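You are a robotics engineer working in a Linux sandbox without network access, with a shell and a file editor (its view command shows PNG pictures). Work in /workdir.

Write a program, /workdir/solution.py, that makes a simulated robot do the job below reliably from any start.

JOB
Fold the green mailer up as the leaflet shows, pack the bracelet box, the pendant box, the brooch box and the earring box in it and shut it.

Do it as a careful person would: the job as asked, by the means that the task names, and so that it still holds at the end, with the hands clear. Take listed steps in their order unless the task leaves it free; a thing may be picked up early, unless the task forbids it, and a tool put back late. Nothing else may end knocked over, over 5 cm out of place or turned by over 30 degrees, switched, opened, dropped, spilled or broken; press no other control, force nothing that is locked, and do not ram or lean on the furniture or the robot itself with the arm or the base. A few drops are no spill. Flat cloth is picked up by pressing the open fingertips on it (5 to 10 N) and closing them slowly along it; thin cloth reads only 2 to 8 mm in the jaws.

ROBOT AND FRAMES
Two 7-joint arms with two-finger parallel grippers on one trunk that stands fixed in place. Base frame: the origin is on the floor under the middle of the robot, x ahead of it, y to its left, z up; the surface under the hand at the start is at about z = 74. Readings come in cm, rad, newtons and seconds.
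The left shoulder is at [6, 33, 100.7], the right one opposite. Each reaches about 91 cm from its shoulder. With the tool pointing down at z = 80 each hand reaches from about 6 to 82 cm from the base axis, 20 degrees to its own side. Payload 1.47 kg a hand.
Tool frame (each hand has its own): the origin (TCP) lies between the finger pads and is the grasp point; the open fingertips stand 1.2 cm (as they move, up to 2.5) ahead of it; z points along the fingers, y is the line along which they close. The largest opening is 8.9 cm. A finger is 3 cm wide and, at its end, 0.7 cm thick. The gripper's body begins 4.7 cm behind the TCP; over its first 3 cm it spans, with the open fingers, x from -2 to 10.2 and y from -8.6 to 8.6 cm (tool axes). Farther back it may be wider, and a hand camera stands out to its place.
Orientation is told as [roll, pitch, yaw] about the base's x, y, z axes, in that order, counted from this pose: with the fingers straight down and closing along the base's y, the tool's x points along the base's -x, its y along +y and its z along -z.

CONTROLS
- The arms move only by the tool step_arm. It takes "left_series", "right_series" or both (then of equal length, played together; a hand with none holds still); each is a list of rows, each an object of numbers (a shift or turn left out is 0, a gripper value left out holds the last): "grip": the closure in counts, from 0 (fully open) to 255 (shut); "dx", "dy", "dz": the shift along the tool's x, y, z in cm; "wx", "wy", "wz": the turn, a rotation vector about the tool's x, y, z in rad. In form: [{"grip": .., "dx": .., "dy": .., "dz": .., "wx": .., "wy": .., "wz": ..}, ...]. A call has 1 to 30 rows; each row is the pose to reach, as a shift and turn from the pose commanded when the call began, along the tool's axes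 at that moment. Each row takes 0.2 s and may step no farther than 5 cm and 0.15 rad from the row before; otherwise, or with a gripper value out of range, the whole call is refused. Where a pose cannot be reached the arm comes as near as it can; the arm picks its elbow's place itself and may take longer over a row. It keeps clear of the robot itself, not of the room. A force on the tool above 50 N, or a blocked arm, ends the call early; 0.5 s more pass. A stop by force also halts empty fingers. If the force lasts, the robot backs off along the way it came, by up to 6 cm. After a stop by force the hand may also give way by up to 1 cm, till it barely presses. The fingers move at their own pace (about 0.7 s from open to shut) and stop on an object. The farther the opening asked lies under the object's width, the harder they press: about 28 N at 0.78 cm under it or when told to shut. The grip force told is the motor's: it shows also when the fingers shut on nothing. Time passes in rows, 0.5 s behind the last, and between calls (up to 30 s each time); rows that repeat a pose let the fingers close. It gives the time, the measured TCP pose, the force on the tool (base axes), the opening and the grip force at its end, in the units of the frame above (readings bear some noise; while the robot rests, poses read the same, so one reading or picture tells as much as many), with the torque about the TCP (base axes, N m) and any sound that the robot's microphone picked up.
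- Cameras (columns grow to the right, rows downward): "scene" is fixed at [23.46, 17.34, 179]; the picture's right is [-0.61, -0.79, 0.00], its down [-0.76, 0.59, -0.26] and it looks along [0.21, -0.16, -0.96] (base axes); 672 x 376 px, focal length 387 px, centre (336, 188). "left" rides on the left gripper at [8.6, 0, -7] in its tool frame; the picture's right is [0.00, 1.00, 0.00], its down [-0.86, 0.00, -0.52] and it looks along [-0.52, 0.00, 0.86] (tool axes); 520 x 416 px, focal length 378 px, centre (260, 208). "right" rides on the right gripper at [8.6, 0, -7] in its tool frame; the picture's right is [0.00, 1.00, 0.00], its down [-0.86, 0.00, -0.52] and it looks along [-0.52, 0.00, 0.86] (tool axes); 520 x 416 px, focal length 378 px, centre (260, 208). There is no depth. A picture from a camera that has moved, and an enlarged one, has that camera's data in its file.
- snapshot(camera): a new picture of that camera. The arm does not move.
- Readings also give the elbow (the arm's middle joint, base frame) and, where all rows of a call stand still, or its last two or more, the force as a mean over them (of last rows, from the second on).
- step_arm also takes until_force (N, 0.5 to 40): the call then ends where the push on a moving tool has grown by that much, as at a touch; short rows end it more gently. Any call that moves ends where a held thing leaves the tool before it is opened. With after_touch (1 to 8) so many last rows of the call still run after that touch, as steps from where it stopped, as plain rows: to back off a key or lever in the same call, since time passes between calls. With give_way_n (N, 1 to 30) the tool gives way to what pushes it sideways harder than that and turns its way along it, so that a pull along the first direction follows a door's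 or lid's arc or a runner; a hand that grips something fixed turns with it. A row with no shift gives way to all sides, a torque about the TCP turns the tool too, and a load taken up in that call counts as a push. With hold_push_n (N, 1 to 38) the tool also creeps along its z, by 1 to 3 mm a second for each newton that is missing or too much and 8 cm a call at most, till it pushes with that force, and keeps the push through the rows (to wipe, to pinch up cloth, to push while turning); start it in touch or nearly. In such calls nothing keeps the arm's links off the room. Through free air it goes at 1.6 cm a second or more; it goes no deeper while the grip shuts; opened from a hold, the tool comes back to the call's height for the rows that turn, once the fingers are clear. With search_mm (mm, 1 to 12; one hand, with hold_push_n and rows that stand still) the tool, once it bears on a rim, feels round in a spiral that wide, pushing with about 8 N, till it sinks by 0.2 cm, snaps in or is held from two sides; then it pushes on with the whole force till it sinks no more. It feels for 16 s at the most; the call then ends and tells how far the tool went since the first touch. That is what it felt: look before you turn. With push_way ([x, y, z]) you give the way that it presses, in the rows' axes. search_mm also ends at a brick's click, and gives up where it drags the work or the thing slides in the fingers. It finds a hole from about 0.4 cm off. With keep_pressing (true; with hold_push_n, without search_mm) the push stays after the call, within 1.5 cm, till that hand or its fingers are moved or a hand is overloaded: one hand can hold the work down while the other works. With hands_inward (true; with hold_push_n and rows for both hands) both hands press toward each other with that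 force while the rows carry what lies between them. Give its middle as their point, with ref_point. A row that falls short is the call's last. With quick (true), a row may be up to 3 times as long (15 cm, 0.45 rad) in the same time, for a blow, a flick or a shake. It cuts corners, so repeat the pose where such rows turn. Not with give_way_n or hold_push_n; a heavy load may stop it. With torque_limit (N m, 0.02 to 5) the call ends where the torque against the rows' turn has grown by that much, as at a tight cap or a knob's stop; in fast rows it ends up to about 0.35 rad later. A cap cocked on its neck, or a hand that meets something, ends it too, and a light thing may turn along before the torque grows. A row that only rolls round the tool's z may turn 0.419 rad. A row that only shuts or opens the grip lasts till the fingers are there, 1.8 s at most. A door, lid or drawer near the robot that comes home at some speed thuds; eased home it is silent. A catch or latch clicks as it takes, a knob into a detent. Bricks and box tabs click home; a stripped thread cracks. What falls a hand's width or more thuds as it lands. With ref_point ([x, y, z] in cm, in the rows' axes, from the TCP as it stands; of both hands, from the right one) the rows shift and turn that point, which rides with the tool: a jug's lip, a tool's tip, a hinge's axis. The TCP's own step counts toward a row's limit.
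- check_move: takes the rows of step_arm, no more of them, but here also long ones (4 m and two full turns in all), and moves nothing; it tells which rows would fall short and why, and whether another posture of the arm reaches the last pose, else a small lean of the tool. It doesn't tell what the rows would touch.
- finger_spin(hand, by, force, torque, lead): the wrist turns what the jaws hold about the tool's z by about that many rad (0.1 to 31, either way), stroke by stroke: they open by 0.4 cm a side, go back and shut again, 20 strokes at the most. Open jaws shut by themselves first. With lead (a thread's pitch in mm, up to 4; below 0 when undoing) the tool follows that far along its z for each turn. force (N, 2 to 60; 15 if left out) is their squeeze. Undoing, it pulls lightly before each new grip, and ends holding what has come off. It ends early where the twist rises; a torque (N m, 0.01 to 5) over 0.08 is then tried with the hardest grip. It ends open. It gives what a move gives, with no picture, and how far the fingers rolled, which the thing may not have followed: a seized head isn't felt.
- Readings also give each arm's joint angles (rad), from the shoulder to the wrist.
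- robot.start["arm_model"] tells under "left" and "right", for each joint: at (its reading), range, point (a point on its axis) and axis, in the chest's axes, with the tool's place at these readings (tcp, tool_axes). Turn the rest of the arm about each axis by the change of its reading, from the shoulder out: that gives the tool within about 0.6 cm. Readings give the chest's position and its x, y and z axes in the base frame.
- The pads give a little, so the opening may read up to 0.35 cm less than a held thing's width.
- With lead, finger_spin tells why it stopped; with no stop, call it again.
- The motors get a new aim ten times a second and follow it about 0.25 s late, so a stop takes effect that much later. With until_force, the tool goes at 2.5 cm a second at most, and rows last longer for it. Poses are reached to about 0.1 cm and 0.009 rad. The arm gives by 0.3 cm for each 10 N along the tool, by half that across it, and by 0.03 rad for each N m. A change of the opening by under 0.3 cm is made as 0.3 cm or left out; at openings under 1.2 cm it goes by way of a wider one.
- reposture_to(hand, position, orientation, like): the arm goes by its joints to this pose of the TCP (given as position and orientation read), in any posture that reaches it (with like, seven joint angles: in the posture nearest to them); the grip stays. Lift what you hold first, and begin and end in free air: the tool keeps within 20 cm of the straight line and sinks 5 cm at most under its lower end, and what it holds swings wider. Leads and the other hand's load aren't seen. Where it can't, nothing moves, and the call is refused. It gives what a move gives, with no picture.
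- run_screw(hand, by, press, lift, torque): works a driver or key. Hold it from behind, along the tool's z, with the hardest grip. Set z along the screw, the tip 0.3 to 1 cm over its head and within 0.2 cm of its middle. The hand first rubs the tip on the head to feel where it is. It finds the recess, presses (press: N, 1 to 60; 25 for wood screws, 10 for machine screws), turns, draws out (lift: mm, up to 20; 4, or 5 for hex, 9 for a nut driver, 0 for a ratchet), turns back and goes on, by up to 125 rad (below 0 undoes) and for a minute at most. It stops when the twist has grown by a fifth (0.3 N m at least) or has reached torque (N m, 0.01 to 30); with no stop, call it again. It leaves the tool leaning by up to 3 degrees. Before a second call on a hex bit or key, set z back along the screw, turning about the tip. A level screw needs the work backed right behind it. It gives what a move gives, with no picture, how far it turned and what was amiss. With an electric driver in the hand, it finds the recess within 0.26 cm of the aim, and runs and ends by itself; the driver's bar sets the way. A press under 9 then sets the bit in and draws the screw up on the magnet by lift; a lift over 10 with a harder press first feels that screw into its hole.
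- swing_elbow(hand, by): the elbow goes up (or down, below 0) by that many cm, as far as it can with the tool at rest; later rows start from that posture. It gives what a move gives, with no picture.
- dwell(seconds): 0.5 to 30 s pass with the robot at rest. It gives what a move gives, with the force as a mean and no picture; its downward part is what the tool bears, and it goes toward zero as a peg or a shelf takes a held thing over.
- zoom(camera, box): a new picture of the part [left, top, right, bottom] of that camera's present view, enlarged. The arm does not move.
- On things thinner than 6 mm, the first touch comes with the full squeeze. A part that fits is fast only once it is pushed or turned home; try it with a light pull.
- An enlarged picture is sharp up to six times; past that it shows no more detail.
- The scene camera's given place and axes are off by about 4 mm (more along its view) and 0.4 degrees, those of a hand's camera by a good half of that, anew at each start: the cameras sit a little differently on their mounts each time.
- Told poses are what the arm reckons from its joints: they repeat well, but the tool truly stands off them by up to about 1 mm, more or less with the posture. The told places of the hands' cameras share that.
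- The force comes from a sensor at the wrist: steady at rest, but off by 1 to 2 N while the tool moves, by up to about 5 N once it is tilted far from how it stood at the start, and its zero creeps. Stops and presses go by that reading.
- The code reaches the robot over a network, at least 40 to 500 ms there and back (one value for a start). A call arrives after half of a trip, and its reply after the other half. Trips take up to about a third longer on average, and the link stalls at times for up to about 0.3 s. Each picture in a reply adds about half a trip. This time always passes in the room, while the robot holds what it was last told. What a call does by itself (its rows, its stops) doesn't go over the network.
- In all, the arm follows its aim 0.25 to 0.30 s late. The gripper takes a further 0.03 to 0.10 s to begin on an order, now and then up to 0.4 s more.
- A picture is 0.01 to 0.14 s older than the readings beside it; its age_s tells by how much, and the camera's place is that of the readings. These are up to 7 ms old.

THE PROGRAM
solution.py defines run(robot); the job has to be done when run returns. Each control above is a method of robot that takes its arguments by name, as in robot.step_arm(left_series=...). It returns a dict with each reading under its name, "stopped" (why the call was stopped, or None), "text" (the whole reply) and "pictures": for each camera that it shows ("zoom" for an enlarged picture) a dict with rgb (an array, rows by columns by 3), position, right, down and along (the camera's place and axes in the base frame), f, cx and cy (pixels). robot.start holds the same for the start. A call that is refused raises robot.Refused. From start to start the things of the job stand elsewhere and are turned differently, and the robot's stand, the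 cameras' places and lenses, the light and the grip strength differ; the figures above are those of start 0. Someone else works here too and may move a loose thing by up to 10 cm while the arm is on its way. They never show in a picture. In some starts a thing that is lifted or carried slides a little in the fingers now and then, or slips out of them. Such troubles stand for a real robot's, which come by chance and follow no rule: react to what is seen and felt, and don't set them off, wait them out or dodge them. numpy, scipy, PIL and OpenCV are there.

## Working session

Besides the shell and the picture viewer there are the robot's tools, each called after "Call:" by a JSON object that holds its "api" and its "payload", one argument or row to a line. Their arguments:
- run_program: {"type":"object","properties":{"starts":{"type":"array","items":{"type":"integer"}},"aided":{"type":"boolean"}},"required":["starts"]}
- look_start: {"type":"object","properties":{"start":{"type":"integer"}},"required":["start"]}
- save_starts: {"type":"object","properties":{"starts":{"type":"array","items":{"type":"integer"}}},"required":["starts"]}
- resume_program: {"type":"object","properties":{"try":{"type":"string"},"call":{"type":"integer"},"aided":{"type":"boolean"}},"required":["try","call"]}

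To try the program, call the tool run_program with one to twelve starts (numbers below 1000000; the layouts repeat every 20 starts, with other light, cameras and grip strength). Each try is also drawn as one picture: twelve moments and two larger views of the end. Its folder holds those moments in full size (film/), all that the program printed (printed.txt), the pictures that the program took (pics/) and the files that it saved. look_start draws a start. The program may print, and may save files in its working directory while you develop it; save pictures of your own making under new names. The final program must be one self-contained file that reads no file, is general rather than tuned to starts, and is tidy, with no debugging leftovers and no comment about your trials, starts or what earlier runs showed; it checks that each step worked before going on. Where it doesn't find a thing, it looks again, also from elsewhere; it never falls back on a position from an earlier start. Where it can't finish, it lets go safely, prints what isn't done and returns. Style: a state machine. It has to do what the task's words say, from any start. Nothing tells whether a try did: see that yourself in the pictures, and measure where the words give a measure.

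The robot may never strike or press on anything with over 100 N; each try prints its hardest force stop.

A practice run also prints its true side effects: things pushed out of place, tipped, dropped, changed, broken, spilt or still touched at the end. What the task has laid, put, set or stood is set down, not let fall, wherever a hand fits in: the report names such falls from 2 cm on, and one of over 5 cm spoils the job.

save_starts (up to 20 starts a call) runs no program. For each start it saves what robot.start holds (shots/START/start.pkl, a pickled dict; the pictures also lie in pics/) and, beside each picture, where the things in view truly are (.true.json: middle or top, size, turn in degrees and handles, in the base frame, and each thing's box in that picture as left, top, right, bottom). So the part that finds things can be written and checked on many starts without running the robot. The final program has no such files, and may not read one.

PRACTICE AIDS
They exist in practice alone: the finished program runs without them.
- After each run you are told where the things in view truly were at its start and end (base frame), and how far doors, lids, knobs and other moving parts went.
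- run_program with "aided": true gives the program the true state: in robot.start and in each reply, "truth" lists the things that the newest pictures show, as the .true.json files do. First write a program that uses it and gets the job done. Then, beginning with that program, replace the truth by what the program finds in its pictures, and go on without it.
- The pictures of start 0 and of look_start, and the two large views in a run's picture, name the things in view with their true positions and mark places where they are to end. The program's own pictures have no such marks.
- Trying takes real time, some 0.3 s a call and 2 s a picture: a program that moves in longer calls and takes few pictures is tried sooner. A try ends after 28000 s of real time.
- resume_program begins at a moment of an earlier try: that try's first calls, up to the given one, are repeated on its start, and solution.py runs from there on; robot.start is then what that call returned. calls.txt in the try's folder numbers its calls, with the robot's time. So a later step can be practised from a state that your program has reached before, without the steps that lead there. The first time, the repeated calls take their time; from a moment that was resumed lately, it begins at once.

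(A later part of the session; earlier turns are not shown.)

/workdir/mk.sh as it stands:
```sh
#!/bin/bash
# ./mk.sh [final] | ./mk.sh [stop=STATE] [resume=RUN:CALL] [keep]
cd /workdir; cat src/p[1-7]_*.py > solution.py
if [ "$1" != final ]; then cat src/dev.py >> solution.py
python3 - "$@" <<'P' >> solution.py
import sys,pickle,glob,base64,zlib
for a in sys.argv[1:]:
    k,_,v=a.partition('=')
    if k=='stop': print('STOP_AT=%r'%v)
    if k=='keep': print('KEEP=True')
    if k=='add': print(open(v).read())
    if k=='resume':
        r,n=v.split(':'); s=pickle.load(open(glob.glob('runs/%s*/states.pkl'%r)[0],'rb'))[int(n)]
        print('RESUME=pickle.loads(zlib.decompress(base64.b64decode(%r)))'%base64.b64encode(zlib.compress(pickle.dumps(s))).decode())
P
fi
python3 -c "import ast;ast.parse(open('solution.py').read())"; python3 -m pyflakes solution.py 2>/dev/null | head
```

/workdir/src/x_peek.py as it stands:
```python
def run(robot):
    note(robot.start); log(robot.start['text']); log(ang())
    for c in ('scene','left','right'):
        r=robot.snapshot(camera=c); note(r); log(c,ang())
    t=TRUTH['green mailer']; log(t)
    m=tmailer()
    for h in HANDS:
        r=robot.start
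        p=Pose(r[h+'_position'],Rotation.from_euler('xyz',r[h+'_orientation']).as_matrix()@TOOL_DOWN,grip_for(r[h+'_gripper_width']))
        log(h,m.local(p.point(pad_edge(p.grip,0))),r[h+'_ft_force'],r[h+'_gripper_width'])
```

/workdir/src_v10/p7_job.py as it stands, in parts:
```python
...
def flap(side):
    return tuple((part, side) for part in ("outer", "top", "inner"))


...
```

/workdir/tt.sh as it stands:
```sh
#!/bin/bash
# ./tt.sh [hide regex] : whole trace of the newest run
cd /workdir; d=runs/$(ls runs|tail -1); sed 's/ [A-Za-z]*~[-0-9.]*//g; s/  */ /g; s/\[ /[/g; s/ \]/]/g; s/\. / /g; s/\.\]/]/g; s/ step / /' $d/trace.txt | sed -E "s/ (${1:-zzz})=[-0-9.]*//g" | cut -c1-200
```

```bash
cd /workdir && for f in runs/07[5-9]*/trace.txt runs/08*/trace.txt runs/09*/trace.txt; do grep -A2 -E "step [lr] (20 .*hold_=20|8 .*hold_=15)" $f | grep -v "^--" | sed 's/ |.*//; s/  */ /g; s/\[ /[/g; s/ step//' | tr '\n' ' ' | cut -c1-420; echo; done | grep . | sed -E 's/#[0-9]+ //g' | cut -c1-330 | head -45
```

```text
 r 20 [0.26 -9.36 0.52] F [-4.7 -3.5 18.7] w0.36 hold_=20  l 21 [-0.26 7.79 5.56] F [-0.9 3.5 4.7] w4.16  l 7 [-0.27 8.48 1.25] F [0. 0.4 5.7] w2.83  l 8 [-0.18 9.43 2.58] F [-4.6 3.4 14.5] w0.96 hold_=15  r 21 [-0.2 -8.04 5.47] F [-1. -6.8 5.9] w4.16  r 7 [-0.22 -8.74 1.3 ] F [-0.1 -4.1 8.8] w2.83 
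 r 20 [0.23 -9.39 0.54] F [-4.2 -2.9 18.5] w0.32 hold_=20  l 21 [-0.26 8.08 5.7 ] F [-3.3 10.2 9.1] w4.24  l 7 [-0.47 8.12 2.74] F [-1. -1.1 0.5] w3.44  l 8 [-0.09 9.48 2.59] F [-3. 2.9 12.3] w0.96 hold_=15  r 21 [-0.21 -7.79 5.47] F [0.5 -3.2 4.1] w4.12  r 7 [-0.29 -8.47 1.27] F [0.1 -0.1 8.4] w2.83 
 r 20 [0.37 -9.39 0.46] F [-5.7 -3.2 18.9] w0.31 hold_=20  l 21 [-0.18 7.89 5.69] F [-0.9 5.1 7.1] w4.33  l 7 [-0.27 8.4 1.22] F [-0.2 1. 6.6] w2.89  l 8 [-0.1 9.49 2.62] F [-4.8 4.8 13.6] w0.97 hold_=15  r 21 [-0.27 -7.78 5.45] F [-0.5 0.4 2.6] w4.29  r 7 [-0.28 -8.48 1.16] F [-1.2 2.3 7.2] w2.85 
 r 20 [0.48 -9.31 0.48] F [-5.2 -2.2 18.9] w0.31 hold_=20  l 21 [-0.15 7.94 5.6 ] F [-0.2 4.1 4.8] w4.27  l 7 [-0.21 8.51 1.17] F [1.2 -0.7 4. ] w2.76  l 8 [-0.1 9.5 2.62] F [-2.7 4.4 11.9] w0.96 hold_=15  r 21 [-0.18 -7.96 5.45] F [0. -5.8 5.2] w4.15  r 7 [-0.27 -8.58 1.76] F [0.7 -0.6 -0.2] w3.05 
 r 20 [0.33 -9.45 0.45] F [-5.5 -3.3 18.6] w0.30 hold_=20  l 21 [-0.22 8.16 6.17] F [-4.1 12.7 20. ] w4.52  l 7 [-0.06 8.47 5.73] F [-1.5 4. 5.3] w3.61  r 20 [0.28 -9.36 0.68] F [-6.9 -2.3 19.3] w0.30 hold_=20  l 21 [-0.11 8.26 6.3 ] F [-3.3 15.9 21.7] w4.56  l 7 [-0.07 8.41 5.94] F [0.4 0.1 1.7] w4.14  r 20 [0.44 -9.42 0.69] F 
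 r 20 [0.18 -9.41 0.49] F [-6.5 -2.6 19.5] w0.32 hold_=20  l 21 [-0.23 7.88 5.53] F [-0.3 3.8 4.8] w4.36  l 7 [-0.41 8.1 2.92] F [-0.5 -1.9 2. ] w3.35  l 8 [-0.22 9.47 2.54] F [-4.7 3.5 15.5] w0.97 hold_=15  r 21 [-0.22 -7.95 5.44] F [0.7 0. 2.5] w4.07  r 7 [-0.37 -8.45 1.71] F [-0.8 0.5 2.4] w3.17 
 r 20 [0.42 -9.44 0.51] F [-7.1 -3.6 20.7] w0.32 hold_=20  l 21 [-0.41 7.78 5.52] F [0.3 -0.2 2. ] w4.24  l 7 [-0.5 8.41 1.17] F [0.3 -2.6 3.3] w2.76  l 8 [-0.12 9.44 2.59] F [-3.1 4.1 14. ] w0.96 hold_=15  r 21 [-0.23 -7.81 5.49] F [-0.5 -5.6 5.8] w4.28  r 7 [-0.23 -8.33 3.04] F [1.1 -0.4 -0.3] w3.32 
 r 20 [0.41 -9.42 0.58] F [-8.6 -2.5 20.5] w0.33 hold_=20  l 21 [-0.19 7.75 5.49] F [1.4 0.6 1.1] w4.22  l 7 [-0.29 8.5 1.27] F [0.7 0. 4.5] w2.84  l 8 [-0.29 9.47 2.65] F [-4.1 5.3 16.8] w0.96 hold_=15  r 21 [-0.19 -7.89 5.49] F [-2.1 -3.8 3.7] w4.29  r 7 [-0.2 -8.65 1.18] F [-0.7 -0.4 0.7] w2.87 
 r 20 [0.44 -9.51 0.46] F [-5. -4.3 19.3] w0.32 hold_=20  l 21 [-0.21 7.72 5.37] F [1.2 -0.6 1.2] w4.07  l 7 [-0.3 8.32 1.21] F [0.5 -3.2 4.2] w2.79  l 8 [-0.08 9.48 2.55] F [-3.6 3.6 16.4] w0.97 hold_=15  r 21 [-0.22 -7.85 5.44] F [0.4 -2.4 2.8] w4.16  r 7 [-0.27 -8.58 1.23] F [1. 0.5 -0.8] w2.83 
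 r 20 [0.19 -9.56 0.49] F [-6.4 -1.6 19.4] w0.32 hold_=20  l 21 [-0.28 7.7 5.47] F [0.4 -0.5 1.1] w4.03  l 7 [-0.42 8.36 1.23] F [0.2 -3.2 3.2] w2.79  l 8 [-0.14 9.54 2.57] F [-3.6 3.5 14.4] w0.97 hold_=15  r 21 [-0.25 -7.78 5.46] F [0.2 -1.1 1.2] w4.16  r 7 [-0.41 -8.64 0.93] F [-0.3 1. -0.4] w2.75 
 r 20 [0.2 -9.5 0.45] F [-8.1 -1.9 21.2] w0.31 hold_=20  l 21 [-0.23 7.76 5.46] F [-0.8 1.2 1.3] w4.29  l 7 [-0.29 8.27 1.26] F [-0.3 -3. 4.6] w2.77  l 8 [-0.13 9.52 2.62] F [-3.4 4.1 14.2] w0.97 hold_=15  r 21 [-0.18 -7.77 5.52] F [-1.3 -1.4 3.3] w4.29  r 7 [-0.2 -8.48 1.28] F [-0.4 0.3 5.7] w2.85 
 r 20 [0.38 -9.45 0.43] F [-5. -3.1 18.9] w0.31 hold_=20  l 21 [-0.35 7.8 5.46] F [0.7 0.5 1.8] w4.08  l 7 [-0.51 8.44 1.13] F [0.3 -2.3 3.5] w2.76  l 8 [-0.3 9.39 2.51] F [-3.9 4.2 15.5] w0.96 hold_=15  r 21 [-0.28 -7.92 5.51] F [-0.5 -5.5 5.3] w4.32  r 7 [-0.42 -8.75 0.87] F [-1.1 -3.2 1.8] w2.83 
 r 20 [0.35 -9.39 0.38] F [-6.2 -2.4 19.4] w0.30 hold_=20  l 21 [-0.3 7.82 5.36] F [-1. 0. 2.1] w4.33  l 7 [-0.31 8.39 1.19] F [-0.7 -3. 5. ] w2.81  l 8 [-0.02 9.47 2.61] F [-5.3 3.4 15.4] w0.95 hold_=15  r 21 [-0.09 -7.89 5.59] F [0.7 -5.4 5.1] w4.22  r 7 [-0.1 -8.58 1.32] F [-0.7 -3.8 8.4] w2.89 
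 r 20 [0.4 -9.45 0.51] F [-5.1 -1.2 18. ] w0.32 hold_=20  l 21 [-0.26 7.8 5.46] F [0. -0.8 1.8] w4.25  l 7 [-0.33 8.36 1.3 ] F [0.5 -4.1 5.3] w2.77  l 8 [-0.1 9.55 2.61] F [-4.3 2.8 13.7] w0.97 hold_=15  r 21 [-0.38 -7.71 5.42] F [-0.4 1. 2. ] w4.32  r 7 [-0.37 -8.44 1.21] F [0. 0.3 7.4] w2.88 
 r 20 [0.31 -9.4 0.49] F [-7. -3. 19.] w0.32 hold_=20  l 21 [-0.28 7.97 5.32] F [0.4 -0.1 1.2] w4.08  l 7 [-0.34 8.44 1.23] F [0.3 -3.7 5.2] w2.76  l 8 [-0.08 9.48 2.55] F [-5. 4.6 17.6] w0.96 hold_=15  r 21 [-0.14 -7.77 5.5 ] F [-1.2 -0.1 0.9] w4.24  r 7 [-0.15 -8.51 1.29] F [-1.7 0.3 7.1] w2.84 
 r 20 [0.35 -9.43 0.46] F [-7.3 -3.7 18.4] w0.33 hold_=20  l 21 [-0.24 7.78 5.36] F [-1.3 -0.2 1.5] w4.05  l 7 [-0.34 8.37 1.16] F [-0.5 -3.8 4.2] w2.75  l 8 [-0.16 9.45 2.59] F [-5.4 3.3 14.6] w0.97 hold_=15  r 21 [-0.2 -7.81 5.47] F [0.1 -1.4 1.5] w4.07  r 7 [-0.28 -8.47 1.32] F [-0.8 0. 9.5] w2.79 
 r 20 [0.31 -9.4 0.5 ] F [-6.6 -2.9 21. ] w0.32 hold_=20  l 21 [-0.21 7.84 5.43] F [-0.4 -0.2 1.6] w4.25  l 7 [-0.25 8.34 1.3 ] F [1.3 -4. 4.9] w2.81  l 8 [-0.14 9.49 2.51] F [-4.5 3.7 15.4] w0.97 hold_=15  r 21 [-0.25 -7.82 5.45] F [-0.4 -1.3 3.1] w4.25  r 7 [-0.26 -8.53 1.35] F [-0.5 -1.9 9.6] w2.84 
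 r 20 [0.51 -9.53 0.55] F [-7.1 -0.9 20.6] w0.30 hold_=20  l 21 [-0.28 7.72 5.46] F [-0.7 -0.4 1.7] w4.26  l 7 [-0.35 8.27 1.2 ] F [-1.1 -2.9 5.1] w2.81  l 8 [-0.27 9.44 2.6 ] F [-5.6 4. 15.1] w0.95 hold_=15  r 21 [-0.2 -7.91 5.37] F [-0.9 -2.4 3.3] w4.07  r 7 [-0.2 -8.57 1.25] F [-0.2 -0.4 8. ] w2.81 
 r 20 [0.26 -9.37 0.47] F [-6.1 -2.1 17.9] w0.32 hold_=20  l 21 [-0.28 7.81 5.43] F [0.4 0.1 1.5] w4.16  l 7 [-0.31 8.46 1.16] F [-0.3 -3.3 4.5] w2.79  l 8 [-0.12 9.5 2.56] F [-4.4 3.4 14.6] w0.97 hold_=15  r 21 [-0.23 -7.76 5.47] F [-0.9 -0.5 0.9] w4.31  r 7 [-0.2 -8.61 1.23] F [-0.6 -2.5 6.4] w2.68 
 r 20 [0.38 -9.32 0.52] F [-5.4 -3.1 19.7] w0.31 hold_=20  l 21 [-0.22 7.72 5.41] F [-0.8 0.8 1. ] w4.33  l 7 [-0.15 8.44 1.33] F [-0.2 0.3 5.1] w2.85  l 8 [-0.23 9.36 2.57] F [-4.6 4.6 13.7] w0.97 hold_=15  r 21 [-0.29 -7.85 5.56] F [-0.6 -4.7 4. ] w4.33  r 7 [-0.31 -8.63 1.24] F [1.3 -2.1 5.5] w2.85 
 r 20 [0.11 -9.58 0.33] F [-6.3 -3.5 19.3] w0.30 hold_=20  l 21 [-0.24 7.84 5.37] F [-0.1 0.3 2. ] w4.26  l 7 [-0.32 8.32 1.25] F [0. -4.1 5.5] w2.81  l 8 [-0.21 9.43 2.53] F [-4.9 3.3 15.2] w0.95 hold_=15  r 21 [-0.26 -7.95 5.49] F [0.6 -5. 3.9] w4.14  r 7 [-0.28 -8.59 1.3 ] F [0.3 -2.9 10.4] w2.89 
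 r 20 [0.41 -9.47 0.5 ] F [-7.4 -2.1 19.7] w0.36 hold_=20  l 21 [-0.35 7.8 5.39] F [0.3 0.1 0.9] w4.08  l 7 [-0.46 8.32 1.28] F [-0.2 -3.4 4.7] w2.81  l 8 [-0.16 9.56 2.59] F [-3.7 4.1 15.1] w0.96 hold_=15  r 21 [-0.28 -7.8 5.38] F [-2.1 0. 0.9] w4.16  r 7 [-0.31 -8.5 1.29] F [-2. 0.9 10.2] w2.76 
 r 20 [0.28 -9.44 0.45] F [-7.2 -1.9 19. ] w0.32 hold_=20  l 21 [-0.26 7.84 5.43] F [-0.2 0.1 1.2] w4.28  l 7 [-0.31 8.44 1.24] F [-1.4 -2.8 5.3] w2.75  l 8 [-0.17 9.33 2.62] F [-5.2 4.2 14.7] w0.95 hold_=15  r 21 [-0.19 -8.03 5.54] F [0.3 -4.6 4.5] w4.17  r 7 [-0.27 -8.71 1.21] F [1.2 -1.9 5.5] w2.87 
 r 20 [0.36 -9.49 0.54] F [-6.9 -3. 19.1] w0.30 hold_=20  l 21 [-0.24 7.74 5.38] F [-0.7 -0.7 1.8] w4.07  l 7 [-0.32 8.39 1.12] F [-1.5 -3.8 4. ] w2.77  l 8 [-0.15 9.4 2.6 ] F [-5.6 4.4 14.9] w0.95 hold_=15  r 21 [-0.18 -7.88 5.47] F [-0.1 -3.9 4.3] w4.10  r 7 [-0.33 -8.53 0.96] F [-0.7 0.7 1.4] w3.08 
 r 20 [0.48 -9.4 0.42] F [-5.7 -2. 20.2] w0.32 hold_=20  l 21 [-0.28 7.76 5.44] F [0.2 -0.8 1.2] w4.20  l 7 [-0.26 8.41 1.33] F [-0.5 -2.4 6. ] w2.84  l 8 [-0.14 9.45 2.54] F [-2.7 2.2 13.5] w0.96 hold_=15  r 21 [-0.23 -7.79 5.53] F [0. -2.5 3. ] w4.28  r 7 [-0.26 -8.54 1.15] F [1.3 -1.1 5.2] w2.88 
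 r 20 [0.34 -9.44 0.51] F [-7. -2.1 20.3] w0.31 hold_=20  l 21 [-0.17 7.78 5.33] F [0.8 1.4 1.8] w4.03  l 7 [-0.2 8.43 1.19] F [1.1 -1. 5.5] w2.81  l 8 [-0.18 9.49 2.58] F [-4.6 5.2 16.3] w0.96 hold_=15  r 21 [-0.26 -7.85 5.46] F [0.5 -0.9 2. ] w4.27  r 7 [-0.33 -8.43 1.84] F [0.4 -1.2 2.6] w3.12 
 r 20 [0.36 -9.43 0.49] F [-7.2 -3.2 20.7] w0.33 hold_=20  l 21 [-0.17 7.72 5.52] F [-0.1 0.6 1.9] w4.25  l 7 [-0.26 8.39 1.18] F [0.5 -2.6 3.4] w2.79  l 8 [-0.15 9.54 2.52] F [-3.7 4.7 14. ] w0.97 hold_=15  r 21 [-0.2 -7.79 5.48] F [0.2 -0.1 1.4] w4.29  r 7 [-0.24 -8.48 1.16] F [0.3 1.1 4.6] w2.88 
 r 20 [0.44 -9.39 0.54] F [-7.3 -1.7 18.5] w0.31 hold_=20  l 21 [-0.28 7.78 5.27] F [-0.9 0.6 1.5] w4.11  l 7 [-0.35 8.42 1.16] F [0.6 -3. 4.4] w2.76  l 8 [-0.21 9.47 2.53] F [-3.9 4. 14.1] w0.96 hold_=15  r 21 [-0.17 -7.92 5.53] F [-0.2 -4.2 4.5] w4.11  r 7 [-0.19 -8.68 1.13] F [-2.1 -3.7 7.2] w2.73 
 r 20 [0.51 -9.34 0.45] F [-6.4 -1.3 20.6] w0.33 hold_=20  l 21 [-0.16 7.75 5.43] F [0.7 0.3 1.2] w4.08  l 7 [-0.26 8.35 1.28] F [-0.4 -2.6 6.2] w2.85  l 8 [-0.28 9.46 2.49] F [-5.5 3.9 15.9] w0.96 hold_=15  r 21 [-0.21 -7.8 5.45] F [-0.3 -1.1 2.6] w4.29  r 7 [-0.21 -8.52 1.2 ] F [-0.6 -0.8 7.1] w2.88 
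 r 20 [0.38 -9.46 0.51] F [-7.6 -1.1 20.2] w0.32 hold_=20  l 21 [-0.24 7.75 5.51] F [0.9 -0.2 0.9] w4.08  l 7 [-0.31 8.32 1.3 ] F [1.1 -2.6 3.3] w2.81  l 8 [-0.13 9.4 2.59] F [-5.5 4.3 16.7] w0.96 hold_=15  r 21 [-0.29 -7.83 5.52] F [-1.9 -4.2 4.3] w4.32  r 7 [-0.29 -8.59 1.25] F [-1.6 -1.4 8.1] w2.88 
 r 20 [0.31 -9.45 0.5 ] F [-6.9 -2.9 18.3] w0.33 hold_=20  l 21 [-0.14 7.83 5.35] F [0. 0.4 1.2] w4.05  l 7 [-0.17 8.42 1.21] F [-0.1 -3.7 4.9] w2.79  l 8 [-0.23 9.5 2.6 ] F [-4.3 4.1 13.8] w0.96 hold_=15  r 21 [-0.3 -7.87 5.42] F [0.3 0.1 0.3] w4.29  r 7 [-0.26 -8.48 1.2 ] F [1.4 3.1 3.7] w2.79 
 r 20 [0.39 -9.55 0.47] F [-7.1 -2.9 20.9] w0.32 hold_=20  l 21 [-0.21 7.76 5.5 ] F [0.9 -0.7 1.5] w4.16  l 7 [-0.33 8.36 1.33] F [0.9 -4.1 4.8] w2.79  l 8 [-0.19 9.46 2.57] F [-4.2 3.7 14.4] w0.97 hold_=15  r 21 [-0.13 -7.94 5.53] F [0.2 -5.1 4.7] w4.33  r 7 [-0.19 -8.73 1.24] F [0.2 -4.8 9.7] w2.88 
 r 20 [0.3 -9.49 0.49] F [-5.9 -1.9 18.4] w0.32 hold_=20  l 21 [-0.2 7.77 5.41] F [0.7 -0.7 1.3] w4.07  l 7 [-0.26 8.36 1.3 ] F [-0.5 -4.2 4.8] w2.75  l 8 [-0.17 9.45 2.59] F [-4.2 3.4 16.6] w0.97 hold_=15  r 21 [-0.19 -7.84 5.34] F [0.3 -1.2 1.4] w4.12  r 7 [-0.32 -8.66 0.91] F [-0.2 -0.4 1. ] w2.83 
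 r 20 [0.37 -9.51 0.47] F [-6.3 -1.4 19.9] w0.31 hold_=20  l 21 [-0.2 7.81 5.45] F [-0.1 1.2 0.8] w4.06  l 7 [-0.37 8.36 1.3 ] F [-0.2 -3. 4. ] w2.81  l 8 [-0.24 9.44 2.57] F [-3.5 4.5 13.1] w0.97 hold_=15  r 21 [-0.12 -7.84 5.47] F [-0.8 -1.4 3.2] w4.29  r 7 [-0.15 -8.52 1.15] F [-0.8 0. 7.1] w2.89 
 r 20 [0.39 -9.5 0.44] F [-6.1 -2.4 18.8] w0.31 hold_=20  l 21 [-0.24 7.82 5.49] F [1.1 0. 1.4] w4.25  l 7 [-0.36 8.36 1.25] F [0.1 -3.2 4.8] w2.76  l 8 [-0.19 9.44 2.52] F [-3.5 4.9 14.6] w0.96 hold_=15  r 21 [-0.16 -7.95 5.53] F [-0.4 -3. 3.5] w4.32  r 7 [-0.1 -8.73 1.39] F [-0.2 -3.6 9.9] w2.81 
 r 20 [0.33 -9.33 0.35] F [-6.4 -2.4 19.8] w0.30 hold_=20  l 21 [-0.15 7.79 5.46] F [-0.7 -0.4 1.5] w4.26  l 7 [-0.19 8.39 1.3 ] F [0.4 -3.2 5.2] w2.81  l 8 [-0.2 9.57 2.61] F [-4.8 3.8 13.8] w0.95 hold_=15  r 21 [-0.21 -7.78 5.37] F [-0.4 -0.6 1.2] w4.26  r 7 [-0.23 -8.47 1.19] F [-0.1 2. 6.9] w2.89 
 r 20 [0.25 -9.46 0.48] F [-6.2 -1.5 17.9] w0.32 hold_=20  l 21 [-0.23 7.73 5.55] F [-0.6 -0.4 2.4] w4.25  l 7 [-0.23 8.39 1.38] F [0.1 -1.4 6.2] w2.81  l 8 [-0.22 9.62 2.57] F [-3.1 4.2 15. ] w0.97 hold_=15  r 21 [-0.22 -7.81 5.44] F [0.3 -0.4 2.4] w4.07  r 7 [-0.33 -8.45 1.16] F [-0.5 2.1 6.9] w2.84 
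 r 20 [0.28 -9.54 0.44] F [-6.3 -1.3 18.5] w0.32 hold_=20  l 21 [-0.33 7.87 5.38] F [1.1 -0.6 1.6] w4.23  l 7 [-0.38 8.43 1.29] F [0. -3.9 4.7] w2.81  l 8 [-0.26 9.51 2.56] F [-4.9 5.1 16.3] w0.96 hold_=15  r 21 [-0.28 -7.94 5.41] F [1.2 -2.3 2.1] w4.29  r 7 [-0.31 -8.68 1.2 ] F [-0.4 -2.4 8.9] w2.84 
 r 20 [0.29 -9.32 0.52] F [-5.6 -3.8 19.3] w0.33 hold_=20  l 21 [-0.21 7.71 5.4 ] F [0.2 0. 1.6] w4.29  l 7 [-0.09 8.42 1.36] F [0. -0.3 0.5] w2.79 
```

```bash
cd /workdir && ./mk.sh resume=099:221 stop=right_wall
```

```text
(no output)
```

Call:
{"api": "resume_program", "payload": {
  "try": "098_start140",
  "call": 236,
  "aided": true
}}

```text
start 140: the program ran to its end; ended at 1132 s after 252 calls; force stops 3, the hardest at 64 N; side effects: none; picture: runs/111_start140/film.png
truly, at the start (base frame, cm): green mailer middle [35.7, 1.6, 74.1], turned -126.0 degrees; bracelet box middle [36.1, 38.7, 74.8], turned -138.0 degrees; green mailer inside top [36.1, 1.3, 74.3], turned -126.0 degrees; pendant box middle [59.0, -26.3, 74.8], turned 133.0 degrees; brooch box middle [29.7, -32.3, 74.8], turned -165.0 degrees; earring box middle [60.0, 17.8, 74.8], turned -160.0 degrees; green mailer left wall top middle [45.1, 14.6, 74.1], turned to 0.0 degrees (shut 90.0, open 0.0); green mailer left outer wall middle [43.2, 12.0, 74.1], turned to -0.0 degrees (shut 90.0, open 0.0); green mailer left inner wall middle [47.0, 17.3, 74.1], turned to 0.0 degrees (shut 90.0, open 0.0); green mailer left front ear middle [35.9, 16.2, 74.1], turned to -0.0 degrees (shut 90.0, open 0.0); green mailer left back ear middle [49.6, 6.4, 74.1], turned to 0.0 degrees (shut 90.0, open 0.0); green mailer right lid wing middle [43.3, -17.3, 74.1], turned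 to 0.0 degrees (shut 90.0, open 0.0); green mailer right back ear middle [35.6, -13.1, 74.1], turned to 0.0 degrees (shut 90.0, open 0.0); green mailer lid middle [49.6, -8.4, 74.1], turned to -0.0 degrees (shut 90.0, open 0.0); green mailer front wall middle [28.8, 6.6, 74.1], turned to 0.0 degrees (shut 90.0, open 0.0); green mailer back wall middle [42.7, -3.5, 74.1], turned to -0.0 degrees (shut 90.0, open 0.0)
truly, at the end (base frame, cm): green mailer middle [49.8, -13.6, 74.1], turned -89.0 degrees; bracelet box middle [36.1, 38.7, 74.8], turned -138.0 degrees; green mailer inside top [50.2, -13.6, 74.3], turned -89.0 degrees; pendant box middle [62.6, -27.1, 74.8], turned 133.0 degrees; brooch box middle [29.7, -32.3, 74.8], turned -165.0 degrees; earring box middle [62.1, 20.0, 74.8], turned -160.0 degrees; green mailer right lid wing middle [56.9, -24.4, 85.6], turned to 0.4 degrees (shut 90.0, open 0.0); green mailer tuck flap middle [57.5, -13.5, 93.5], turned to 0.9 degrees (shut 90.0, open 0.0); green mailer right front ear middle [46.4, -23.8, 77.2], turned to 76.2 degrees (shut 90.0, open 0.0); green mailer lid middle [56.7, -13.5, 85.5], turned to 0.1 degrees (shut 90.0, open 0.0); green mailer right inner wall middle [50.1, -32.6, 76.7], turned to 0.4 degrees (shut 90.0, open 0.0); green mailer right wall top middle [50.1, -29.5, 75.8], turned to 0.2 degrees (shut 90.0, open 0.0); green mailer right back ear middle [53.5, -23.7, 77.2], turned to 74.1 degrees (shut 90.0, open 0.0); green mailer right outer wall middle [50.0, -26.3, 74.9], turned to 15.3 degrees (shut 90.0, open 0.0); green mailer front wall middle [43.8, -13.7, 77.1], turned to 83.1 degrees (shut 90.0, open 0.0); gold box neck middle [48.0, -45.0, 75.7], turned -84.0 degrees
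truly, parts that move: green mailer left wall top turns from 90 (shut) to 0 (open) degrees: 0 at the start, 0 to 109.8 on the way, 42.3 at the end; green mailer left outer wall turns from 90 (shut) to 0 (open) degrees: -0 at the start, -0 to 90.2 on the way, 32.3 at the end; green mailer left inner wall turns from 90 (shut) to 0 (open) degrees: 0 at the start, 0 to 123.2 on the way, 74.7 at the end; green mailer left front ear turns from 90 (shut) to 0 (open) degrees: -0 at the start, -0 to 120.6 on the way, 82.1 at the end; green mailer left back ear turns from 90 (shut) to 0 (open) degrees: 0 at the start, 0 to 120.2 on the way, 80.7 at the end; green mailer right lid wing turns from 90 (shut) to 0 (open) degrees: 0 at the start, 0 to 0.4 on the way, 0.4 at the end; green mailer right back ear turns from 90 (shut) to 0 (open) degrees: 0 at the start, 0 to 105.7 on the way, 74.1 at the end; green mailer lid turns from 90 (shut) to 0 (open) degrees: -0 at the start, -0 to 0.4 on the way, 0.1 at the end
Trying to roll the left wall down: the fingers read 3.51 cm on the side wall.
Trying to roll the left wall down: stopped in row 5 (left hand): the force on the tool passed its limit at 50 N (the readings are from after the stop).
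Trying to roll the left wall down: stopped in row 6 (left hand): the force on the tool passed its limit at 56 N (the readings are from after the stop).
Trying to roll the left wall down: stopped in row 6 (left hand): the force on the tool passed its limit at 64 N (the readings are from after the stop).
Not done: roll the left wall down; roll the right wall down; pack the boxes; fold the tuck flap and the wings; shut the lid.
```

```bash
cd /workdir && ./tt.sh "Ro|Lfe|Lbe|Rbe|ba" | head -70 | cut -c1-170; ./mk.sh add=src/x_peek.py
```

```text
 #222 l 5 [4.6 -3.88 12.23] F [-0.7 0.2 0.4] w3.96 | [6.3 -14.23 0.1] 1 fr=85.8 Rfe=105.4
 #223 l 5 [4.43 -3.65 25.81] F [-0.5 -0.3 0.3] w8.85 | [6.3 -14.23 0.1] 1 fr=85.9 Rfe=105.5
 #224 repo l 0 [-2.37 28.89 27.8] F [-0.5 -0.6 0] w8.85 | [6.3 -14.23 0.1] 1 fr=86.2 Rfe=105.9
 #225 r 5 [5.17 -22.53 7.43] F [0.2 -0.7 -1] w0.33 | [4.99 -13.04 5.7] 0 fr=84.0 Rfe=89.5
 MOVED #225 green mailer [50.4, -14.2, 74.1] [49.1, -13.0, 79.7]
 #226 r 6 [5.1 -22.55 25.83] F [0.4 -0.8 0] w8.88 | [5.8 -14.93 0.1] 1 fr=83.7 Rfe=76.1
 #226 heard: thud
 MOVED #226 green mailer [49.1, -13.0, 79.7] [49.9, -14.9, 74.1]
 #227 repo r 0 [-2.02 -29.08 27.8] F [0.8 -0.7 0] w8.88 | [5.8 -14.93 0.1] 1 fr=83.7 Rfe=76.1
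LEFT_WALL #227 t543
 seen [49.9 -14.8 1.2] L0.96 err [0 0.1 0.2] ba 82(81) fr 91(84) Lo 38 Lt 33 Li 25 Ro 27(31)
 truth fr=83.7 Rfe=76.1
 marks 1.1
 #231 repo r 0 [-0.51 -10.06 25.8] F [0.5 -0.8 -0.1] w8.88 | [-0.05 -0.13 0.1] -0 fr=83.7 Rfe=76.1
 #232 r 7 [0.03 -9.64 8.46] F [0.5 -0.5 0.1] w3.27 | [-0.05 -0.13 0.1] -0 fr=83.7 Rfe=76.1
 #235 r 9 [0.31 -9.35 0.8] F [-0 -0.1 4.5] w0.33 | [0.16 0.26 0.1] -1 fr=81.8 Rfe=87.9
 #236 r 1 [0.32 -9.34 0.8] F [0 0 4.5] w0.33 | [0.16 0.26 0.1] -1 fr=81.8 Rfe=88.0
 #237 r 2 [0.2 -7.82 0.78] F [-0.7 -2.8 6.9] w0.33 | [-0.01 1.57 0.1] -1 fr=82.0 Rfe=91.0
 marks 0.5
 #238 repo l 0 [-0 17.23 25.95] F [-0.5 -0.2 -0.1] w8.85 | [0 -0.1 0.2] 0 fr=82.4 Rfe=90.0
 #239 l 8 [0.09 18.51 6.41] F [-0.9 -0.3 0.8] w8.88 | [0 -0.1 0.2] 0 fr=82.5 Lo=31.6 Lt=67.0 Li=2.1 Rfe=90.0
 #240 l 2 [0.12 18.57 3.48] F [-0.7 -0.1 1.4] w8.88 | [0 -0.1 0.2] 0 fr=82.5 Lo=4.5 Lt=98.9 Li=6.6 Rfe=90.0
 #241 l 20 [-0.51 5.95 9.28] F [-1.3 0.5 0.5] w8.88 | [-0.1 -0.1 0.2] 0 fr=82.5 Lo=58.0 Lt=84.4 Li=3.6 Rfe=90.2
 #242 r 20 [0.31 -9.48 0.54] F [-3.9 -2.9 18.3] w0.27 hold_=20 | [-0.1 -0.1 0.1] 0 fr=84.9 Lo=58.0 Lt=84.3 Li=3.6 Rfe=90.9
 #243 l 21 [-0.03 8.03 5.8] F [-1.4 5.4 7.9] w4.53 | [-0.1 -0.1 0.1] 0 fr=84.9 Lo=57.6 Lt=105.2 Li=5.8 Rfe=91.0
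 #244 l 7 [0.15 8.04 2.43] F [-1.6 -0.3 19.7] w3.48 | [-0.1 -0.1 0.1] 0 fr=84.9 Lo=52.4 Lt=102.0 Li=10.0 Rfe=91.0
 #245 r 1 [0.28 -9.49 0.52] F [2.9 0.1 0.2] w0.27 | [-0.1 -0.1 0.2] 0 fr=84.9 Lo=52.5 Lt=102.1 Li=10.0 Rfe=91.0
 #246 l 4 [0.14 8.67 2.53] F [-0.3 -3.7 17.1] w3.51 | [-0.1 -0.1 0.2] 0 fr=84.9 Lo=46.5 Lt=102.1 Li=10.6 Rfe=91.0
 #247 l 1 [0.14 8.71 2.53] F [-0.2 -3.3 17.1] w3.51 | [-0.1 -0.1 0.2] 0 fr=84.9 Lo=46.1 Lt=102.2 Li=10.6 Rfe=91.0
 !! Trouble('the fingers read 3.51 cm on the side wall') #247
 #248 l 1 [0.06 8.5 3.19] F [-1.6 0.5 4.6] w5.55 | [-0.1 -0.2 0.1] 0 fr=84.9 Lo=34.6 Lt=107.4 Li=8.3 Rfe=91.0
 #249 l 5 [-1.24 9.51 8.32] F [-0.7 -0.1 -0.1] w5.13 | [-0.3 -0.1 0.2] 1 fr=84.9 Lo=28.9 Lt=60.4 Rfe=90.9
 #250 l 6 [-1.38 9.49 25.8] F [-0.9 -0.1 0] w8.88 | [-0.3 -0.1 0.2] 1 fr=84.5 Rfe=90.9
 #251 repo l 0 [-8.04 42.04 27.85] F [-0.6 -0.2 0.1] w8.88 | [-0.2 -0.1 0.2] 1 fr=84.6 Rfe=90.9
 #252 r 1 [0.27 -9.46 0.6] F [0.2 0 2.8] w2.01 | [-0.2 -0.7 0.1] 1 fr=84.1 Rfe=88.9
 #253 r 5 [-0.74 -9.5 7.35] F [0.6 -1.1 -0.1] w2.01 | [-0.3 -0.1 0.1] 0 fr=82.5 Rfe=76.2
 #254 r 6 [-0.9 -9.49 25.81] F [0.3 -1 0.1] w8.88 | [-0.3 -0.1 0.1] 0 fr=82.5 Rfe=76.2
 #255 repo r 0 [-7.99 -16.03 27.85] F [0.4 -0.8 0.3] w8.88 | [-0.3 -0.1 0.1] 0 fr=82.5 Rfe=76.2
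LEFT_WALL #255 t620
 seen [49.7 -13 -0.1] L0.96 err [-0 0.1 -0.1] ba 81(81) fr 101(82) Lo 30 Lt 28 Li 36 Ro 13(16)
 truth fr=82.5 Rfe=76.2
 marks 1.1
 #259 repo r 0 [-0.46 -10.01 25.82] F [0.5 -1 0.2] w8.88 | [0 -0.06 0.1] 0 fr=82.5 Rfe=76.2
 #260 r 7 [0.04 -9.6 8.55] F [0.7 -1 0.3] w3.33 | [0 -0.06 0.1] 0 fr=82.5 Rfe=76.2
 #263 r 9 [0.28 -9.24 0.74] F [-1.1 -0.1 4.1] w0.39 | [0.1 0.84 0.1] -1 fr=81.5 Rfe=81.8
 #264 r 1 [0.28 -9.23 0.74] F [-0.7 -0 4] w0.39 | [0.1 0.84 0.1] -1 fr=81.4 Rfe=82.1
 #265 r 1 [0.53 -9.1 0.78] F [-0.7 0.8 5.3] w0.33 | [0.4 0.64 0.2] -1 fr=80.8 Rfe=86.8
 marks 1.0
 #266 repo l 0 [-0.29 11.56 25.91] F [-0.8 0.1 0.3] w8.88 | [0 0.2 0.2] 0 fr=81.1 Rfe=89.5
 #267 l 8 [-0.38 13.06 6.69] F [-0.8 0 0.3] w8.88 | [0 0.2 0.2] 0 fr=81.4 Lo=28.7 Lt=60.1 Rfe=89.7
 #268 l 2 [-0.33 13.01 3.71] F [-0.3 0.2 0.9] w8.88 | [0 0.1 0.1] 0 fr=81.4 Lo=22.4 Lt=68.4 Li=1.9 Rfe=89.7
 #269 l 12 [-0.54 5.96 7.02] F [-0.8 1.5 -0.4] w8.88 | [0 0 0.2] 0 fr=82.0 Lo=88.2 Lt=60.9 Rfe=90.9
 #270 r 20 [0.38 -9.3 0.5] F [-4.6 -3.5 22.3] w0.33 hold_=20 | [0.1 0 0.2] 0 fr=83.7 Lo=88.7 Lt=60.9 Rfe=91.4
 #271 l 10 [-0.21 8.13 1.4] F [1.7 -8.3 -0.2] w4.44 | [0 0.2 0.2] 1 fr=84.2 Lo=87.2 Lt=12.4 Li=123.2 Rfe=91.4
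 #272 r 1 [0.23 -9.35 0.51] F [0.3 -0.3 2.2] w0.33 | [-0.1 0 0.3] 0 fr=83.7 Lo=89.1 Lt=48.2 Li=111.7 Rfe=91.4
 STOP #272 stopped in row 1 (left hand): the held thing left the tool; the commanded pose is now the 
 #273 l 4 [-0.28 9.48 1.04] F [-0.6 0.9 -0.4] w0.93 | [-0.1 0 0.4] 0 Lo=90.1 Lt=65.8 Li=114.1 Rfe=91.4
 #274 l 1 [-0.28 9.5 1.06] F [-0.5 0 -0.6] w0.93 | [-0.1 0 0.4] 0 Lo=90.1 Lt=65.8 Li=114.1 Rfe=91.4
 #275 l 8 [-0.1 9.3 0.63] F [-9.8 9.5 27] w0.96 hold_=28 | [0 -0.2 0.2] 0 fr=83.7 Lo=90.1 Lt=66.8 Li=113.1 Rfe=91.4
 #276 l 1 [-0.06 9.37 0.66] F [-0.8 -0.7 0.6] w2.73 | [0 0 0.2] 0 fr=83.7 Lo=89.3 Lt=65.6 Li=104.0 Rfe=91.4
 #277 l 6 [-0.46 9.56 7.8] F [-1.1 -0.1 -0.2] w2.73 | [-0.1 -0.1 0.2] 0 fr=83.7 Lo=49.4 Lt=38.4 Li=68.3 Rfe=91.1
 #278 l 3 [-0.24 9.52 6.95] F [-0.7 -0.2 0.7] w0.00 | [-0.1 0 0.2] 0 fr=83.7 Lo=34.8 Lt=42.0 Li=77.3 Rfe=91.1
 #279 l 8 [-0.39 9.55 5.45] F [-0.8 0.4 1.4] w0.12 hold_=21 | [-0.1 0 0.2] 0 fr=83.7 Lo=25.6 Lt=44.2 Li=81.4 Rfe=90.9
 STOP #279 stopped in row 5 (left hand): the force on the tool passed its limit at 50 N (the readings
 !! Trouble('stopped in row 5 (left hand): the force on the tool passed its limit at 50 N (the readings are from after the stop)') #279
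 #280 l 5 [-1.39 9.43 12.42] F [-1 0 0.3] w0.00 | [-0.1 0 0.2] 0 fr=83.4 Li=67.8 Rfe=90.9
 #281 l 5 [-1.49 9.43 25.8] F [-0.8 -0.1 0.4] w8.88 | [-0.1 0 0.2] 0 fr=83.4 Rfe=90.8
 #282 repo l 0 [-8.01 41.96 27.85] F [-1 0 0.3] w8.88 | [-0.1 0 0.2] 0 fr=83.4 Rfe=90.8
 #283 r 1 [0.25 -9.34 0.6] F [0.9 0.3 2.7] w1.95 | [-0.1 -0.5 0.1] 1 fr=83.2 Rfe=88.0
 #284 r 5 [-0.73 -9.35 7.43] F [0.2 -0.8 -0.2] w2.01 | [-0.2 0 0.1] 0 fr=82.2 Rfe=76.2
```

Call:
{"api": "resume_program", "payload": {
  "try": "100_start140",
  "call": 234,
  "aided": true
}}

```text
start 140: the program ran to its end; ended at 515 s after 3 calls; force stops 0; side effects: mailer right front ear is still touched; mailer right back ear is still touched; mailer left inner is still touched; picture: runs/112_start140/film.png
truly, at the start (base frame, cm): green mailer middle [35.7, 1.6, 74.1], turned -126.0 degrees; bracelet box middle [36.1, 38.7, 74.8], turned -138.0 degrees; green mailer inside top [36.1, 1.3, 74.3], turned -126.0 degrees; pendant box middle [59.0, -26.3, 74.8], turned 133.0 degrees; brooch box middle [29.7, -32.3, 74.8], turned -165.0 degrees; earring box middle [60.0, 17.8, 74.8], turned -160.0 degrees; green mailer left wall top middle [45.1, 14.6, 74.1], turned to 0.0 degrees (shut 90.0, open 0.0); green mailer left outer wall middle [43.2, 12.0, 74.1], turned to -0.0 degrees (shut 90.0, open 0.0); green mailer left inner wall middle [47.0, 17.3, 74.1], turned to 0.0 degrees (shut 90.0, open 0.0); green mailer left front ear middle [35.9, 16.2, 74.1], turned to -0.0 degrees (shut 90.0, open 0.0); green mailer left back ear middle [49.6, 6.4, 74.1], turned to 0.0 degrees (shut 90.0, open 0.0); green mailer right lid wing middle [43.3, -17.3, 74.1], turned to 0.0 degrees (shut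 90.0, open 0.0); green mailer right back ear middle [35.6, -13.1, 74.1], turned to 0.0 degrees (shut 90.0, open 0.0); green mailer lid middle [49.6, -8.4, 74.1], turned to -0.0 degrees (shut 90.0, open 0.0); green mailer front wall middle [28.8, 6.6, 74.1], turned to 0.0 degrees (shut 90.0, open 0.0); green mailer back wall middle [42.7, -3.5, 74.1], turned to -0.0 degrees (shut 90.0, open 0.0)
truly, at the end (base frame, cm): green mailer middle [49.8, -13.2, 74.2], turned -89.0 degrees; bracelet box middle [36.1, 38.7, 74.8], turned -138.0 degrees; green mailer inside top [50.2, -13.2, 74.3], turned -89.0 degrees; pendant box middle [62.6, -27.1, 74.8], turned 133.0 degrees; brooch box middle [29.7, -32.3, 74.8], turned -165.0 degrees; earring box middle [62.1, 20.0, 74.8], turned -160.0 degrees; green mailer left inner wall middle [49.6, -3.3, 83.6], turned to 2.8 degrees (shut 90.0, open 0.0); green mailer right front ear middle [46.2, -22.7, 77.4], turned to 91.6 degrees (shut 90.0, open 0.0); green mailer right outer wall middle [50.0, -25.6, 75.7], turned to 30.7 degrees (shut 90.0, open 0.0); green mailer right back ear middle [53.7, -22.5, 77.4], turned to 91.4 degrees (shut 90.0, open 0.0); green mailer left wall top middle [49.6, -3.1, 80.4], turned to 3.7 degrees (shut 90.0, open 0.0); green mailer right wall top middle [50.0, -28.4, 77.4], turned to 1.1 degrees (shut 90.0, open 0.0); green mailer left outer wall middle [49.6, -3.2, 77.1], turned to 87.4 degrees (shut 90.0, open 0.0); green mailer left front ear middle [45.9, -3.7, 77.4], turned to 88.9 degrees (shut 90.0, open 0.0); green mailer right inner wall middle [50.1, -31.1, 79.1], turned to 1.2 degrees (shut 90.0, open 0.0); green mailer left back ear middle [53.4, -3.6, 77.4], turned to 88.9 degrees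 (shut 90.0, open 0.0)
truly, parts that move: green mailer left wall top turns from 90 (shut) to 0 (open) degrees: 0 at the start, 0 to 3.9 on the way, 3.7 at the end; green mailer left outer wall turns from 90 (shut) to 0 (open) degrees: -0 at the start, -0 to 87.5 on the way, 87.4 at the end; green mailer left inner wall turns from 90 (shut) to 0 (open) degrees: 0 at the start, 0 to 2.9 on the way, 2.8 at the end; green mailer left front ear turns from 90 (shut) to 0 (open) degrees: -0 at the start, -0 to 88.9 on the way, 88.9 at the end; green mailer left back ear turns from 90 (shut) to 0 (open) degrees: 0 at the start, 0 to 88.9 on the way, 88.9 at the end; green mailer right lid wing turns from 90 (shut) to 0 (open) degrees: 0 at the start, 0 to 0.4 on the way, 0.4 at the end; green mailer right back ear turns from 90 (shut) to 0 (open) degrees: 0 at the start, 0 to 91.4 on the way, 91.4 at the end; green mailer lid turns from 90 (shut) to 0 (open) degrees: -0 at the start, -0 to -0 on the way, -0 at the end
```

```bash
cd /workdir && d=runs/$(ls runs | tail -1); echo $d; head -1 $d/log.txt; tail -6 $d/log.txt | cut -c1-200
```

```text
runs/112_start140
time_s: 514.2
scene fr=79.6 ba=79.0 Lfe=88.9 Lbe=88.9 Lo=87.4 Lt=3.8 Li=2.9 Rfe=91.7 Rbe=91.4 Ro=30.7
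left fr=79.6 ba=79.0 Lfe=88.9 Lbe=88.9 Lo=87.4 Lt=3.8 Li=2.8 Rfe=91.7 Rbe=91.4 Ro=30.7
right fr=79.6 ba=79.0 Lfe=88.9 Lbe=88.9 Lo=87.4 Lt=3.7 Li=2.8 Rfe=91.6 Rbe=91.4 Ro=30.7
{'name': 'green mailer', 'centre': [49.8, -13.2, 74.2], 'size': [19.6, 11.3, 0.3], 'yaw': -89.0, 'tilt': 0, 'foot_top_z': [74.0, 74.3]}
left [-0.31  6.06  9.34] [-0.5, 0.7, 0.8] 8.88
right [ 0.27 -9.27  1.29] [-0.6, -1.9, 1.3] 0.33
```

```bash
cd /workdir
cat sub.py; cat t24.py | head -30; grep -h -A1 "_WALL #" runs/09[1-9]*/log.txt runs/079*/log.txt | grep -oE "[LR]o -?[0-9]+\S* [LR]t -?[0-9]+\S* [LR]i -?[0-9]+" | sed -E 's/\([-0-9]*\)//g' | awk '$2<60{print $4+$6}' | sort -n | uniq -c | tr '\n' ';'
```

```text
def sub(f,*pairs):
    import glob
    f=glob.glob('/workdir/src/%s*.py'%f)[0]; s=open(f).read()
    for a,b in pairs:
        assert a in s,a
        s=s.replace(a,b)
    open(f,'w').write(s)
def between(f,a,b,new):
    import glob
    f=glob.glob('/workdir/src/%s*.py'%f)[0]; s=open(f).read(); i=s.index(a); k=s.index(b,i+1) if b else len(s)
    open(f,'w').write(s[:i]+new+s[k:])
exec(open('/workdir/sim.py').read())
for i in range(20):
    j=Job(Fake(i)); o=(j.rig.arms['left'].balls(j.rig.joints('left'))[:,1]+BALL_RADII).max(); step(j,'letgo',j.let_go,show=False); print(i,WALL[i],round(o,1),j.robot.out[0],j.robot.n,end=' | ')
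print()
for i,x,y in ((2,44,-3.5),(2,42,-1.3),(4,44,0),(0,50,0)):
    j=Job(Fake(i)); j.let_go(); j.rig.room_width['left']=WALL[i]-.5
    print('bench',WALL[i],x,y)
    j.bench=b=Mailer(x,y,0); rest_of(j,b)
      1 -3;      2 -1;      2 0;      2 1;      4 2;      7 3;      4 4;      2 5;      2 6;      3 7;      3 8;      1 9;      1 13;      1 24;
```

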